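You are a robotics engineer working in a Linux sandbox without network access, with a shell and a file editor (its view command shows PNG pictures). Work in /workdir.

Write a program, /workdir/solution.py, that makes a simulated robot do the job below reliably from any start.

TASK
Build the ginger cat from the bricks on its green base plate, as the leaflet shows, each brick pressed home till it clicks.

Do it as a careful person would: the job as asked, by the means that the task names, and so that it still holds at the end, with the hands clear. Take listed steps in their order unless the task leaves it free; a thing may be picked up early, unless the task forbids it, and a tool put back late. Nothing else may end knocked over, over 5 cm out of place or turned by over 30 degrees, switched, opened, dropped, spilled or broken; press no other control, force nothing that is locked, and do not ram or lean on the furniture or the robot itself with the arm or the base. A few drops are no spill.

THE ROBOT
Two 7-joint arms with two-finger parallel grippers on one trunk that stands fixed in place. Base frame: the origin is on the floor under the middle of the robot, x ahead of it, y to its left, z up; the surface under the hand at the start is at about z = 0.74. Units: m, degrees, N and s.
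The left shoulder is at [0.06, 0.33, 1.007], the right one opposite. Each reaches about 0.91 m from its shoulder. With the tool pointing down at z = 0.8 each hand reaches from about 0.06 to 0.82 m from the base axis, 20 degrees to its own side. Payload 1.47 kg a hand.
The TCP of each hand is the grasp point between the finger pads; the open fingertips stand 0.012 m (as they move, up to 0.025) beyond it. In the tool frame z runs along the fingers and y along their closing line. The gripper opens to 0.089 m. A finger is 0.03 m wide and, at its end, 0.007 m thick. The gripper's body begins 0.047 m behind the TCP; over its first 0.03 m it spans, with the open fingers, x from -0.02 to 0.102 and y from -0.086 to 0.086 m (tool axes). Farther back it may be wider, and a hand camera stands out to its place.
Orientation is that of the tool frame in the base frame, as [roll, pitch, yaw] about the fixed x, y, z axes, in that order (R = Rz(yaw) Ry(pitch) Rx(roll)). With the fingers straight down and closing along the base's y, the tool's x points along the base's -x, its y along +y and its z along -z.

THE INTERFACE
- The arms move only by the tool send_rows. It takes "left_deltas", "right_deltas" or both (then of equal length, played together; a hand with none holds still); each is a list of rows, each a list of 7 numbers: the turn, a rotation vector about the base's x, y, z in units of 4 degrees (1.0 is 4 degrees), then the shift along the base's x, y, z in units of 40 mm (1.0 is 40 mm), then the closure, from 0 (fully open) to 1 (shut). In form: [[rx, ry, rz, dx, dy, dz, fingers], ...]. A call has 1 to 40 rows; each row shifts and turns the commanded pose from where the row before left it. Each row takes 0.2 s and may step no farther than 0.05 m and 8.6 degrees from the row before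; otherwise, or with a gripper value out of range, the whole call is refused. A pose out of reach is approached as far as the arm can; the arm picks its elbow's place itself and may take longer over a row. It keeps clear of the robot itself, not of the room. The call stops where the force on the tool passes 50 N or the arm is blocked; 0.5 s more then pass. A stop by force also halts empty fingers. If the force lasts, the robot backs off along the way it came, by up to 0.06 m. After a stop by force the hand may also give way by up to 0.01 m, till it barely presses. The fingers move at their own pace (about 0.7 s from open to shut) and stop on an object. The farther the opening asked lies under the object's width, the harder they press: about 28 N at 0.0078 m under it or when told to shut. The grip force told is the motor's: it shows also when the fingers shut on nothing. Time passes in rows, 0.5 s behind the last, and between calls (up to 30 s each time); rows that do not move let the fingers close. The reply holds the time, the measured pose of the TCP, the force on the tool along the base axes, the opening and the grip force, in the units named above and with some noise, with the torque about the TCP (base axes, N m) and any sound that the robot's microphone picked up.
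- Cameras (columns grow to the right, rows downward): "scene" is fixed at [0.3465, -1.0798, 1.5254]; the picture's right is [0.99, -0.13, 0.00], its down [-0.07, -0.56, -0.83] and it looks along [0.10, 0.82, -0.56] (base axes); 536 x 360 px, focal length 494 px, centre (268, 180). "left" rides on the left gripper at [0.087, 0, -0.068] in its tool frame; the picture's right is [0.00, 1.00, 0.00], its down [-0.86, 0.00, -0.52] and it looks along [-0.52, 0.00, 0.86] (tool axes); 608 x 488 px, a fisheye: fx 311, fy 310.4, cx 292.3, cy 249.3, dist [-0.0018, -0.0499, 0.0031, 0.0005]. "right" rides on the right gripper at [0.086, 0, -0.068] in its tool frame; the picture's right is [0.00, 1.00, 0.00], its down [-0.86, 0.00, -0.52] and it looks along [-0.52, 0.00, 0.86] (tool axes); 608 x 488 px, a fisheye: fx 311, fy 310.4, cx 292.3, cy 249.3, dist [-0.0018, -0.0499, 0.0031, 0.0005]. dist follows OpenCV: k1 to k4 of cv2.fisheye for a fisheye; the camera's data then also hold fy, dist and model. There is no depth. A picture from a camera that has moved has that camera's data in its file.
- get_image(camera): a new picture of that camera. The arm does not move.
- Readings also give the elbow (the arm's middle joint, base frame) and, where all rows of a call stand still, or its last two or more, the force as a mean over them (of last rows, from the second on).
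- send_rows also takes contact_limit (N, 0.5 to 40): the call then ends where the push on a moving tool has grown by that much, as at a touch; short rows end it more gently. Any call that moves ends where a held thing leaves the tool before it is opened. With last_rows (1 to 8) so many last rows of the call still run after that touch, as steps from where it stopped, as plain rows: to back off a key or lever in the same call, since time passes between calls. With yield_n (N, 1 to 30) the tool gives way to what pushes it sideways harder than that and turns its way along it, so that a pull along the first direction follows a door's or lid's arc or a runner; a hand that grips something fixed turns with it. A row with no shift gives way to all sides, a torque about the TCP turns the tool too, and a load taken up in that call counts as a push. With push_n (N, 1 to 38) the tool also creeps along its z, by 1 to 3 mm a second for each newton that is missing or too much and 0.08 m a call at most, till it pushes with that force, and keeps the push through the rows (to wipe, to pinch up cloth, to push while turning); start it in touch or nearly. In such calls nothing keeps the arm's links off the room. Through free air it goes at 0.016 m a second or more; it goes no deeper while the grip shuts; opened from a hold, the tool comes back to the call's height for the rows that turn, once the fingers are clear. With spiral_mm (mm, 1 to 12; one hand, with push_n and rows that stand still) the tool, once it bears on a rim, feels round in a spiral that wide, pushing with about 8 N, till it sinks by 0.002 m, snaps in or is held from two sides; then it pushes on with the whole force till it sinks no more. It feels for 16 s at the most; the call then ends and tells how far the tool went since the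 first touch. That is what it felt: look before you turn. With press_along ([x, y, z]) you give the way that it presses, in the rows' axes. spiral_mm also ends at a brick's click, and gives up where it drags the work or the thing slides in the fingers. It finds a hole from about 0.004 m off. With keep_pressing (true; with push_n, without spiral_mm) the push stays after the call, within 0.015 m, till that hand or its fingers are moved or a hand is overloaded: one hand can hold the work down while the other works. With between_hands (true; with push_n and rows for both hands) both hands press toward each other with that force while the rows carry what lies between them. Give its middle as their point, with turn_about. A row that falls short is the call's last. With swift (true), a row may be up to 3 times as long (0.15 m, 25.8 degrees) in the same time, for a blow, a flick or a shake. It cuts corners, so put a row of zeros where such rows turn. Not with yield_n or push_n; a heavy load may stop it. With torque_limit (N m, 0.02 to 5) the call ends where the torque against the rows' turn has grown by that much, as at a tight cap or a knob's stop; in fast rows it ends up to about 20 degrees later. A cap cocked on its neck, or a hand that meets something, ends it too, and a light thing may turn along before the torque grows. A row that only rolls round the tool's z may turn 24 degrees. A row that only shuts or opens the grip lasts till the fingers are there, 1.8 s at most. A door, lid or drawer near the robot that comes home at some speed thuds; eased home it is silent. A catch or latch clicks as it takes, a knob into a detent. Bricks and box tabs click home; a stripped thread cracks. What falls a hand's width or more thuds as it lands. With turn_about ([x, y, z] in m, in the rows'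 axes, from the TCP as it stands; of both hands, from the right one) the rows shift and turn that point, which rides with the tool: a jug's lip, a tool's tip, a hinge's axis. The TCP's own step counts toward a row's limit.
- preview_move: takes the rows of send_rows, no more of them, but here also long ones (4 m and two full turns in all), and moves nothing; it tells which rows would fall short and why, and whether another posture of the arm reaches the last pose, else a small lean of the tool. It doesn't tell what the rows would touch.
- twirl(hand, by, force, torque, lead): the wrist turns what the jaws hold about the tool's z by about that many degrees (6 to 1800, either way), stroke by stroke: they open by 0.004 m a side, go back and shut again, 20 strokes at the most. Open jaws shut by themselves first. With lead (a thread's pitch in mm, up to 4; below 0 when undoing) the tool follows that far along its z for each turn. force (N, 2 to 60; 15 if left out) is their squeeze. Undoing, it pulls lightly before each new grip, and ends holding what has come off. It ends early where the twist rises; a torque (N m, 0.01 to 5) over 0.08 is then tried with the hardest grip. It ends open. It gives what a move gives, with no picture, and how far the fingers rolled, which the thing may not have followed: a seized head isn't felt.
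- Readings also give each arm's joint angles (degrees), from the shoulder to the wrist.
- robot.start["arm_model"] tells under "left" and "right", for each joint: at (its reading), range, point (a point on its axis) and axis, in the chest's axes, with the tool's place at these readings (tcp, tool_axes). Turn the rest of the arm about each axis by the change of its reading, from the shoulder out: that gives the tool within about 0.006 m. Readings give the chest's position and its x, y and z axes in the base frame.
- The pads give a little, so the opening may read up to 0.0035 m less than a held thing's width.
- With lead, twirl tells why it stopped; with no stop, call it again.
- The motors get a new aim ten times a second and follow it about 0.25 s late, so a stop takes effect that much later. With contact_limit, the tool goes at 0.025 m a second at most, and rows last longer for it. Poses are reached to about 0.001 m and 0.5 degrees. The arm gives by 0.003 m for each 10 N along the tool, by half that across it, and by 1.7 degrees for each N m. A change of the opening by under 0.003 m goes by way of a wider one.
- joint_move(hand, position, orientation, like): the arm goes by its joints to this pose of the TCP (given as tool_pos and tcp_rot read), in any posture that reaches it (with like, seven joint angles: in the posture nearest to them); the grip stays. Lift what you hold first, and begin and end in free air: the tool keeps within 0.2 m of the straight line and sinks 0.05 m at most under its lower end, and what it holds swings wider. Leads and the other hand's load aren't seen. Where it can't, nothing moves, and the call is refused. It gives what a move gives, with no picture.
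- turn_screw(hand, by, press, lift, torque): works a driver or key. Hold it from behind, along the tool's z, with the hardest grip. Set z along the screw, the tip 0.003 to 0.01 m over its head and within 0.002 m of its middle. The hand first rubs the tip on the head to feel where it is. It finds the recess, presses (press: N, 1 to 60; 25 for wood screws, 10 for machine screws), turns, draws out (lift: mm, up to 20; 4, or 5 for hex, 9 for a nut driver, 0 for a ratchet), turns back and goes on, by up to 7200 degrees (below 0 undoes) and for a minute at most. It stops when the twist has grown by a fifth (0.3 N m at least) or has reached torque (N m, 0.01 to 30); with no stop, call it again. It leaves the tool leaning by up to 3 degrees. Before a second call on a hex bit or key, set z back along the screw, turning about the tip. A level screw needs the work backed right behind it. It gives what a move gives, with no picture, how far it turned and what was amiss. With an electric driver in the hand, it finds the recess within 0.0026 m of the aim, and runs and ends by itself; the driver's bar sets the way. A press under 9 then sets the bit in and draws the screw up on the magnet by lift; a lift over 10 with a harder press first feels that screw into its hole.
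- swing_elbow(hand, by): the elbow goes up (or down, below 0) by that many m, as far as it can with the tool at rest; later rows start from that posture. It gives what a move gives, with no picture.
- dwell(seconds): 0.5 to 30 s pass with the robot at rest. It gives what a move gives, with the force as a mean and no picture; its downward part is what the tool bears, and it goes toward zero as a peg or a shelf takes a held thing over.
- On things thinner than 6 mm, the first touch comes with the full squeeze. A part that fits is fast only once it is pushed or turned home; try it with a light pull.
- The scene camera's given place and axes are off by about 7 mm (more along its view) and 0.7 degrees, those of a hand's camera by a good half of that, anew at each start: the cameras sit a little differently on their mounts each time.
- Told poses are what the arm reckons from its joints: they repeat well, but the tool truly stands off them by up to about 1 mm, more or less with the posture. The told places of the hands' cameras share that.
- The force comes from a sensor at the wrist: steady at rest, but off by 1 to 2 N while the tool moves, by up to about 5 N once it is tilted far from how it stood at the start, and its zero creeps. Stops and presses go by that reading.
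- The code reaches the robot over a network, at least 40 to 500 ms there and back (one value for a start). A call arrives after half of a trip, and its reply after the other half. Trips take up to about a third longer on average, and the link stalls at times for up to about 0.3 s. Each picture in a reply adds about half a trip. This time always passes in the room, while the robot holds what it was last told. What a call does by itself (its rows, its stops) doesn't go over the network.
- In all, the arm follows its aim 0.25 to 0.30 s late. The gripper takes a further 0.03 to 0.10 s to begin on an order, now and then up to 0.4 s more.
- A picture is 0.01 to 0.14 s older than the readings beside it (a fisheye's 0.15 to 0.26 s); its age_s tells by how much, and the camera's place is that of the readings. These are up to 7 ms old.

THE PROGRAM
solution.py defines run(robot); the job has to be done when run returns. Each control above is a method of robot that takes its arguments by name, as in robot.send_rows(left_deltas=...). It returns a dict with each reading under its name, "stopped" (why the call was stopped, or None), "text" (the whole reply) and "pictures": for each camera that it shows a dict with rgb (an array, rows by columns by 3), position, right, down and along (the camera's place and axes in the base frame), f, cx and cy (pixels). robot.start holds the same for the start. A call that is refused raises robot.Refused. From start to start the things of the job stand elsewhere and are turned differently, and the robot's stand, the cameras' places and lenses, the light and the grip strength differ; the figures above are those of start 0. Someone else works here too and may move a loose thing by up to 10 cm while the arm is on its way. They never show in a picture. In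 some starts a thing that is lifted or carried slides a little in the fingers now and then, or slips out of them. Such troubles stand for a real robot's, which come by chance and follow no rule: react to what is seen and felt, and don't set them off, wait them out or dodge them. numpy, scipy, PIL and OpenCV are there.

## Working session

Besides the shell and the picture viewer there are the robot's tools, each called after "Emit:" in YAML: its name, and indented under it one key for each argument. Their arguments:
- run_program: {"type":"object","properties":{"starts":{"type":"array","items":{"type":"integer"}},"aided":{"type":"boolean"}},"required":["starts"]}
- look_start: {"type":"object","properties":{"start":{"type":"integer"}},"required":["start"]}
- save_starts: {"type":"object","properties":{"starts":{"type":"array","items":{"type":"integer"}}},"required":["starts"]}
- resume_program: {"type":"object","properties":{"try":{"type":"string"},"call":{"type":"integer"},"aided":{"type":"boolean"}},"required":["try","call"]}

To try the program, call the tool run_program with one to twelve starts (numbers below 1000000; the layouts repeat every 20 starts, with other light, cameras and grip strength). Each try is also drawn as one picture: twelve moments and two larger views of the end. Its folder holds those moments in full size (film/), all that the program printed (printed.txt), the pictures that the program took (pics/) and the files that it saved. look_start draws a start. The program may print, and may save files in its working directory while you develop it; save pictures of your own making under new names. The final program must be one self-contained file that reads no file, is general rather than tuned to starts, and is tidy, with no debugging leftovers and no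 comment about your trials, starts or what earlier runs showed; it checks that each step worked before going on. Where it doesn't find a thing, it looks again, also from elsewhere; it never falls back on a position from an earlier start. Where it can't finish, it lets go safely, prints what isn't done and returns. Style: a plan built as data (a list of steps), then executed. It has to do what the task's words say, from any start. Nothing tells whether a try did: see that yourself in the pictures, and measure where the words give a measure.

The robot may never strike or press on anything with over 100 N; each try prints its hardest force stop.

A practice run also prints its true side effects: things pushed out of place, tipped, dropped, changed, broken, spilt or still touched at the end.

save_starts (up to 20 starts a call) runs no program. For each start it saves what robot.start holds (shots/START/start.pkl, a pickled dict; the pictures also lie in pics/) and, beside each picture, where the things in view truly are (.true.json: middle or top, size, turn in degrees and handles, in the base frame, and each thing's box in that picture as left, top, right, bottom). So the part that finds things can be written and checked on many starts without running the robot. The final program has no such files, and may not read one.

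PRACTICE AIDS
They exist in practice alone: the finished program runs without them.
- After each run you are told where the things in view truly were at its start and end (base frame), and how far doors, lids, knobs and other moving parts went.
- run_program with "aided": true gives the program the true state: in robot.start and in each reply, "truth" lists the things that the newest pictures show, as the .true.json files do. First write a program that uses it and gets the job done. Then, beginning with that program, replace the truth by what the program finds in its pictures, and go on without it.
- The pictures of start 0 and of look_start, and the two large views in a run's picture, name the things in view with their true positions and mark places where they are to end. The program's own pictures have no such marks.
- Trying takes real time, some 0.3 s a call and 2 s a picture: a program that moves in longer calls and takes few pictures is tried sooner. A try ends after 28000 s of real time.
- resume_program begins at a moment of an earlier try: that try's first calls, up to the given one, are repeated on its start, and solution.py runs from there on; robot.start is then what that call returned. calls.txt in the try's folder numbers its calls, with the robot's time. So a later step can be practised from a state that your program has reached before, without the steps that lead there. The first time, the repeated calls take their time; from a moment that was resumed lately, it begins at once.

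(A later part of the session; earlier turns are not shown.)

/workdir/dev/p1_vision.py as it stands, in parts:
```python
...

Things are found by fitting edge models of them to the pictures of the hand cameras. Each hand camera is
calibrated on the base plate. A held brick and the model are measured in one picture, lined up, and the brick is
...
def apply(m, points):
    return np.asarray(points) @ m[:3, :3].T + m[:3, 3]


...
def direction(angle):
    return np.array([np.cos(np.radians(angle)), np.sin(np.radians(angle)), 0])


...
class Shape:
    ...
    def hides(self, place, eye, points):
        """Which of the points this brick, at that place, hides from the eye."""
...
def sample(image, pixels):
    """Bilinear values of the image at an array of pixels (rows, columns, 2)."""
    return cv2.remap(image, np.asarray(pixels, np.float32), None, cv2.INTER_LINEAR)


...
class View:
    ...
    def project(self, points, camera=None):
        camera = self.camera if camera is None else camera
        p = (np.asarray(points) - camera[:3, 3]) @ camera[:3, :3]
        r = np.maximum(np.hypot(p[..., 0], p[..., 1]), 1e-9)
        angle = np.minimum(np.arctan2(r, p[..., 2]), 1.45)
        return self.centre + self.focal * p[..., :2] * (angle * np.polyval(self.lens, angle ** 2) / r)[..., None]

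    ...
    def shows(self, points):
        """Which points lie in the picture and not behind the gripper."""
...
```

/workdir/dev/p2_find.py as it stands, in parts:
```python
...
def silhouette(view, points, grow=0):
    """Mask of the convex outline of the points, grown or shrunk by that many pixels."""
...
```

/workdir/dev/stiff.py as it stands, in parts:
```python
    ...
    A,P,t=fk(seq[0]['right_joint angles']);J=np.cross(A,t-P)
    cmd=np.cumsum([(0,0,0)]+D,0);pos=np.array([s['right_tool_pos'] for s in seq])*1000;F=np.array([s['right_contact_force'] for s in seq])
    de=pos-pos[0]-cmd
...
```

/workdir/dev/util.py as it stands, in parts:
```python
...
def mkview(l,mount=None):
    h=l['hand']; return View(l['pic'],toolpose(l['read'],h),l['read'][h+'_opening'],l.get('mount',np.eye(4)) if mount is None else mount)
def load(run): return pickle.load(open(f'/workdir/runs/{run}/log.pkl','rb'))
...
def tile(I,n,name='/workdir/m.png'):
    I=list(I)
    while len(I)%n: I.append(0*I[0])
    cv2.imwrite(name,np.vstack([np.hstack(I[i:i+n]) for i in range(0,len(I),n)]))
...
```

View /workdir/m.png

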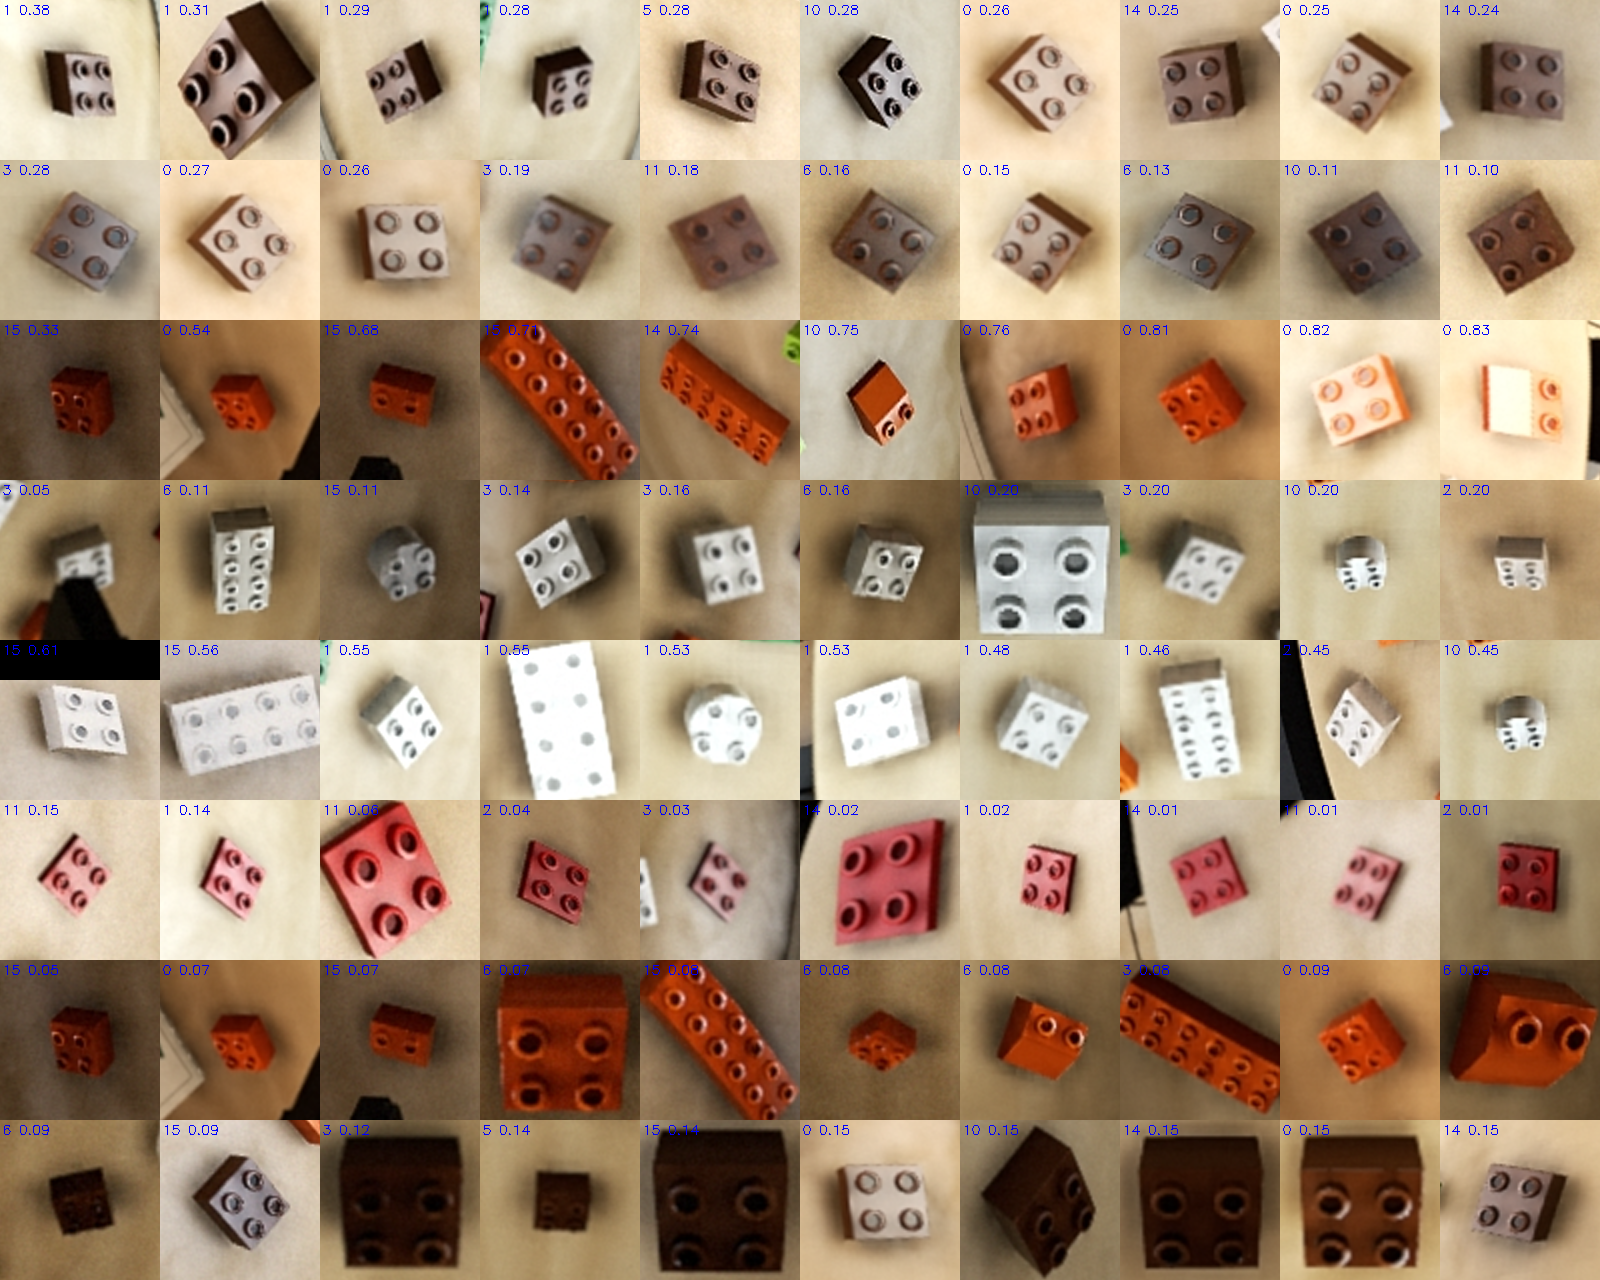

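```bash
cd /workdir/dev; cat > t7.py <<'E'
from util import *
from collections import defaultdict
M=pickle.load(open('/workdir/dev/mounts.pkl','rb'))
good=[g for g in pickle.load(open('/tmp/good.pkl','rb')) if g['whole']]
key={g['place'].tobytes():g for g in good}
for s in M:
    L=load(f'008_start{s}');Ms,F=M[s];out=pickle.load(open(f'/tmp/B{s}.pkl','rb'))
    for l,B in zip(L,out):
        v=mkview(l,Ms[l['hand']]);light=(cv2.GaussianBlur(v.rgb,(0,0),.7).astype(np.float32)/255)**2.2
        for b in B:
            g=key.get(b['place'].tobytes())
            if g is None: continue
            S=SHAPES[g['shape']];c=apply(g['place'],S.corners)
            g['light']=light[silhouette(v,c,-1)]
            ring=apply(g['place'],[(S.half.max()*1.0+.02)*direction(t) for t in range(0,360,10)])
            ring=ring[v.shows(ring)&~S.hides(g['place'],v.eye,ring)]
            g['ring']=sample(light,v.project(ring)[None])[0]
pickle.dump(good,open('/tmp/good2.pkl','wb'))
E
python t7.py; cat > t8.py <<'E'
from util import *
from collections import defaultdict
good=pickle.load(open('/tmp/good2.pkl','rb'))
def feat(q):
    r,g,b=(q['light']/np.percentile(q['ring'][:,0],65)+0.002).T
    top=np.maximum(r,g);pale=np.minimum(g,b)/top;chroma=top-np.minimum(g,b)
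    vivid=chroma>=np.percentile(chroma,60)
    pure=pale<=np.percentile(pale,25)
    hue=(g-b)/np.maximum(r-b,1e-3)
    return np.median(chroma[vivid]),np.median(hue[vivid]),np.median(hue[pure]),np.percentile(g/r,8),np.percentile(pale,15),np.median(g),np.median(pale[vivid])
print('chroma huevivid huepure g/r8 pale15 gmed palevivid')
for near in (0,1):
  D=defaultdict(list)
  for g in good:
    if g['tag'].startswith('pick')==near and (not near or g['distance']<.17): D[g['colour']].append(feat(g))
  for c,F in sorted(D.items()):
    F=np.array(F);print(near,c,len(F))
    for p in (0,3,97,100) if not near else (0,100): print('  ',p,np.percentile(F,p,axis=0).clip(-9,9))
R=np.array([np.median(g['ring'],0) for g in good]);print(np.percentile(R/R[:,:1],[0,2,50,98,100],axis=0))
E
python t8.py
```

```text
chroma huevivid huepure g/r8 pale15 gmed palevivid
0 brown 50
   0 [ 0.046 -0.357  0.072  0.105  0.029  0.004  0.033]
   3 [ 0.055 -0.05   0.101  0.133  0.035  0.007  0.044]
   97 [0.248 0.383 0.284 0.438 0.34  0.321 0.81 ]
   100 [0.269 0.442 0.286 0.508 0.374 0.442 0.876]
0 lime 40
   0 [0.4   1.119 0.968 0.702 0.009 0.168 0.029]
   3 [0.424 1.236 1.054 0.856 0.011 0.19  0.031]
   97 [1.001 1.891 1.972 1.634 0.096 1.01  0.403]
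   100 [1.146 1.957 2.166 1.667 0.101 1.057 0.412]
0 orange 178
   0 [0.67  0.047 0.035 0.015 0.002 0.026 0.002]
   3 [0.775 0.076 0.052 0.03  0.002 0.053 0.003]
   97 [1.431 0.335 0.255 0.276 0.14  0.717 0.271]
   100 [1.576 0.364 0.311 0.392 0.212 1.338 0.36 ]
0 red 23
   0 [ 0.413 -0.249 -0.074  0.004  0.004  0.002  0.004]
   3 [ 0.426 -0.118 -0.033  0.005  0.005  0.003  0.005]
   97 [0.729 0.034 0.023 0.245 0.266 0.31  0.539]
   100 [0.738 0.069 0.032 0.288 0.326 0.318 0.615]
0 white 120
   0 [ 0.    -9.     0.33   0.585  0.24   0.371  0.49 ]
   3 [0.    0.    0.431 0.629 0.36  0.7   0.579]
   97 [0.382 3.556 6.971 1.004 0.973 1.425 1.   ]
   100 [0.599 9.    9.    1.058 0.991 1.526 1.   ]
1 brown 5
   0 [0.05  0.15  0.133 0.128 0.035 0.007 0.042]
   100 [0.128 0.33  0.227 0.304 0.156 0.088 0.525]
1 lime 7
   0 [0.494 1.241 1.29  1.046 0.009 0.296 0.023]
   100 [1.086 1.806 1.815 1.388 0.093 1.008 0.496]
1 orange 28
   0 [0.837 0.061 0.054 0.024 0.002 0.042 0.002]
   100 [1.586 0.297 0.184 0.147 0.028 0.354 0.219]
1 red 1
   0 [0.524 0.    0.    0.005 0.005 0.002 0.005]
   100 [0.524 0.    0.    0.005 0.005 0.002 0.005]
1 white 30
   0 [0.016 0.44  0.423 0.658 0.389 0.813 0.481]
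   100 [0.396 9.    4.034 1.012 0.98  1.577 0.99 ]
[[1.    0.426 0.127]
 [1.    0.542 0.191]
 [1.    0.771 0.449]
 [1.    0.914 0.711]
 [1.    0.953 0.8  ]]
```

```bash
cd /workdir/dev
python - <<'E'
from util import *
I=[]
for s in range(20):
    d=pickle.load(open(f'/workdir/shots/{s}/start.pkl','rb'))
    im=d['pictures']['scene']['rgb'][...,::-1].copy();im=cv2.resize(im,(450,302),interpolation=cv2.INTER_AREA);cv2.putText(im,str(s),(4,18),0,.6,(255,0,255),2);I.append(im)
    if s<3: print(d['chest position'],d['left_tool_pos'],d['right_tool_pos'],d['left_tcp_rot'],d['right_tcp_rot'])
tile(I,4)
print(d.keys());print(d['arm_model']['right'])
E
ls ../runs/006_start9 ../runs/006_start9/film
```

```text
[-0.0001, 0.0001, 1.0069] [0.4139, 0.2066, 1.0564] [0.4335, -0.163, 1.0664] [180.0, 0.0, 179.9] [180.0, 0.1, 179.9]
[-0.0001, -0.0, 1.0071] [0.3743, 0.1149, 1.0698] [0.4627, -0.1738, 1.0099] [-180.0, -0.1, 180.0] [179.9, -0.1, 179.9]
[-0.0001, -0.0003, 1.0071] [0.4547, 0.2927, 0.993] [0.4519, -0.0976, 1.0289] [-179.9, 0.1, -179.9] [180.0, 0.0, 180.0]
dict_keys(['stopped', 'text', 'clock', 'left_tool_pos', 'left_tcp_rot', 'left_contact_force', 'left_moment', 'left_opening', 'left_gripper_force', 'left_joint angles', 'left_elbow', 'right_tool_pos', 'right_tcp_rot', 'right_contact_force', 'right_moment', 'right_opening', 'right_gripper_force', 'right_joint angles', 'right_elbow', 'chest position', 'chest axes', 'pictures', 'arm_model'])
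{'at': [106.87, -39.79, -86.39, 101.85, -40.07, 83.09, -153.09], 'range': [[-175.0, 175.0], [-116.0, 118.0], [-175.0, 175.0], [-3.0, 181.0], [-175.0, 175.0], [-95.0, 178.0], [-175.0, 175.0]], 'point': [[0.06, -0.33, 0.0], [0.06, -0.33, 0.0], [0.1144, -0.5094, 0.2251], [0.1638, -0.4918, 0.2273], [0.4953, -0.3772, 0.2457], [0.4953, -0.3772, 0.2457], [0.563, -0.3424, 0.1488]], 'axis': [[0.0, 0.0, 1.0], [-0.957, -0.2902, 0.0], [0.1857, -0.6124, 0.7684], [-0.2828, 0.7156, 0.6387], [0.8829, 0.4545, -0.1183], [-0.4578, 0.8891, -0.0007], [0.002, 0.0002, -1.0]], 'slides': [False, False, False, False, False, False, False], 'tcp': [0.5633, -0.3424, -0.001], 'tool_axes': [[-1.0, -0.0059, -0.002], [-0.0059, 1.0, 0.0002], [0.002, 0.0002, -1.0]]}
../runs/006_start9:
calls.txt
film
film.png
log.pkl
pics
printed.txt
solution.py

../runs/006_start9/film:
00_0s.png
01_17s.png
02_29s.png
03_46s.png
04_56s.png
05_76s.png
06_87s.png
07_104s.png
08_118s.png
09_140s.png
10_156s.png
11_177s.png
```

View /workdir/m.png

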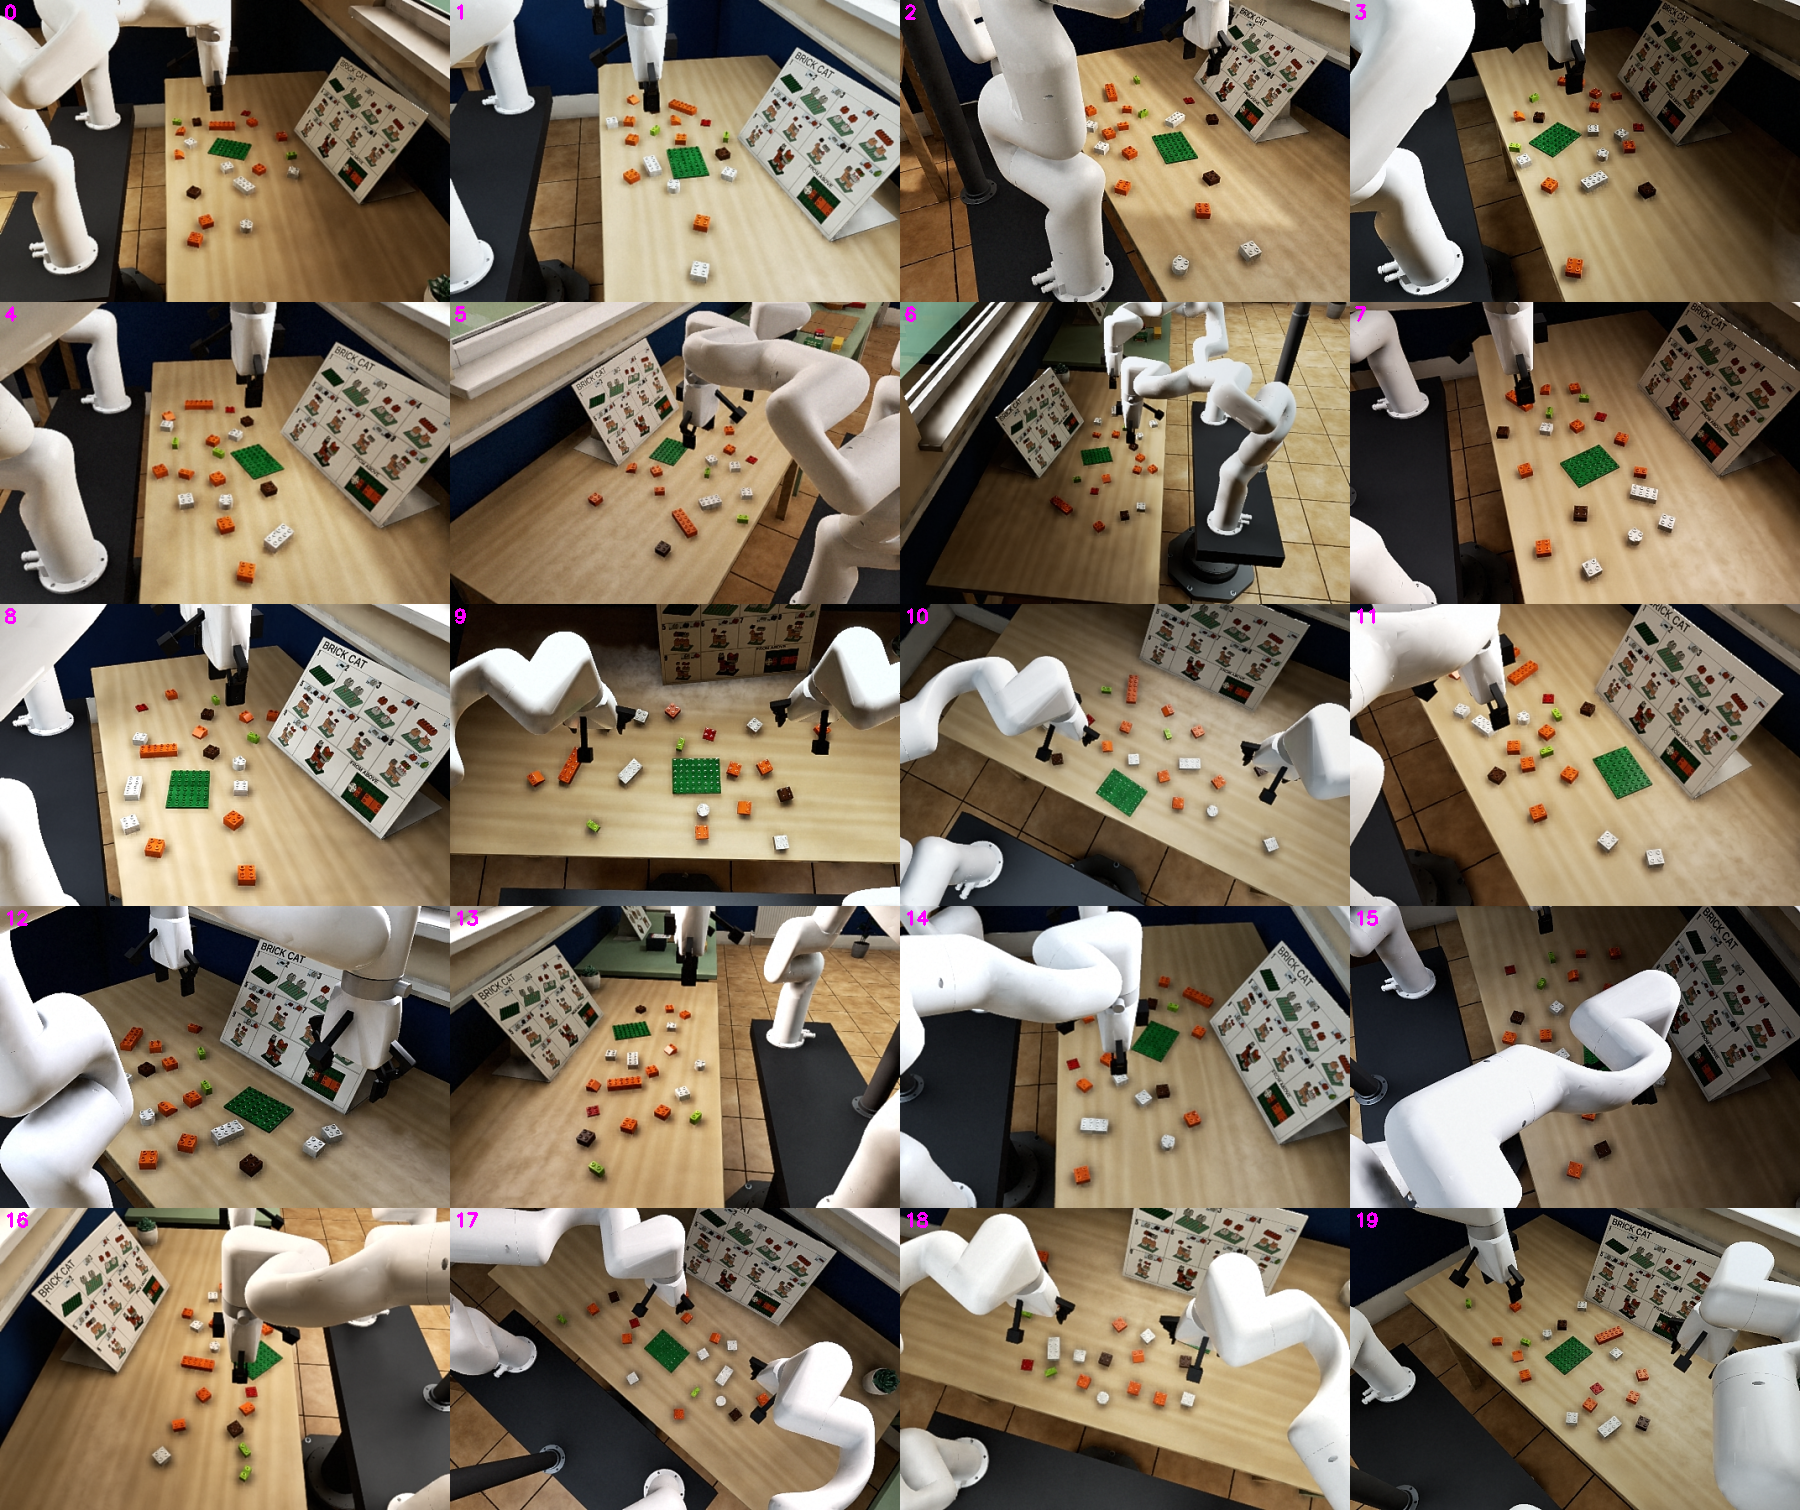

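```bash
cd /workdir/dev; python - <<'E'
from util import *
I=[cv2.imread(f) for f in sorted(glob.glob('/workdir/runs/006_start9/film/*.png'))]
print(I[0].shape)
I=[I[2],I[5]]+[cv2.imread(f) for f in sorted(glob.glob('/workdir/runs/008_start1/film/*.png'))][4:6]
tile(I,2)
L=load('006_start9');print([l['tag'] for l in L]);print(L[-1]['read']['text'])
E
```

```text
(400, 640, 3)
['pressed1', 'pressed2', 'pressed3', 'pressed4', 'pressed6', 'pressed7', 'pressed9', 'pressed10']
clock: 173.3
left_tool_pos: [0.3492, 0.4503, 1.0002]
left_tcp_rot: [180.0, -0.1, -90.0]
left_contact_force: [-0.3, 0.3, 0.0]
left_moment: [-0.06, -0.05, 0.01]
left_opening: 0.0887
left_gripper_force: 0.0
left_joint angles: [40.1, -51.5, -45.8, 138.3, -34.2, 84.1, -78.6]
left_elbow: [-0.0739, 0.492, 1.218]
right_tool_pos: [0.5149, -0.0631, 0.7908]
right_tcp_rot: [179.8, -0.6, 93.8]
right_contact_force: [-7.0, -4.5, 28.0]
right_moment: [0.01, 0.24, 0.03]
right_opening: 0.0316
right_gripper_force: 28.0
right_joint angles: [-107.5, -34.6, 134.2, 113.4, 35.1, 46.1, -87.2]
right_elbow: [0.1548, -0.1542, 1.227]
right joints allow a turn about the tool's z of: [280.0, -110.0]
chest position: [-0.0004, -0.0002, 1.0071]
chest axes: [[1.0, 0.0, 0.0006], [0.0, 1.0, 0.0], [-0.0006, 0.0, 1.0]]
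heard: click
```

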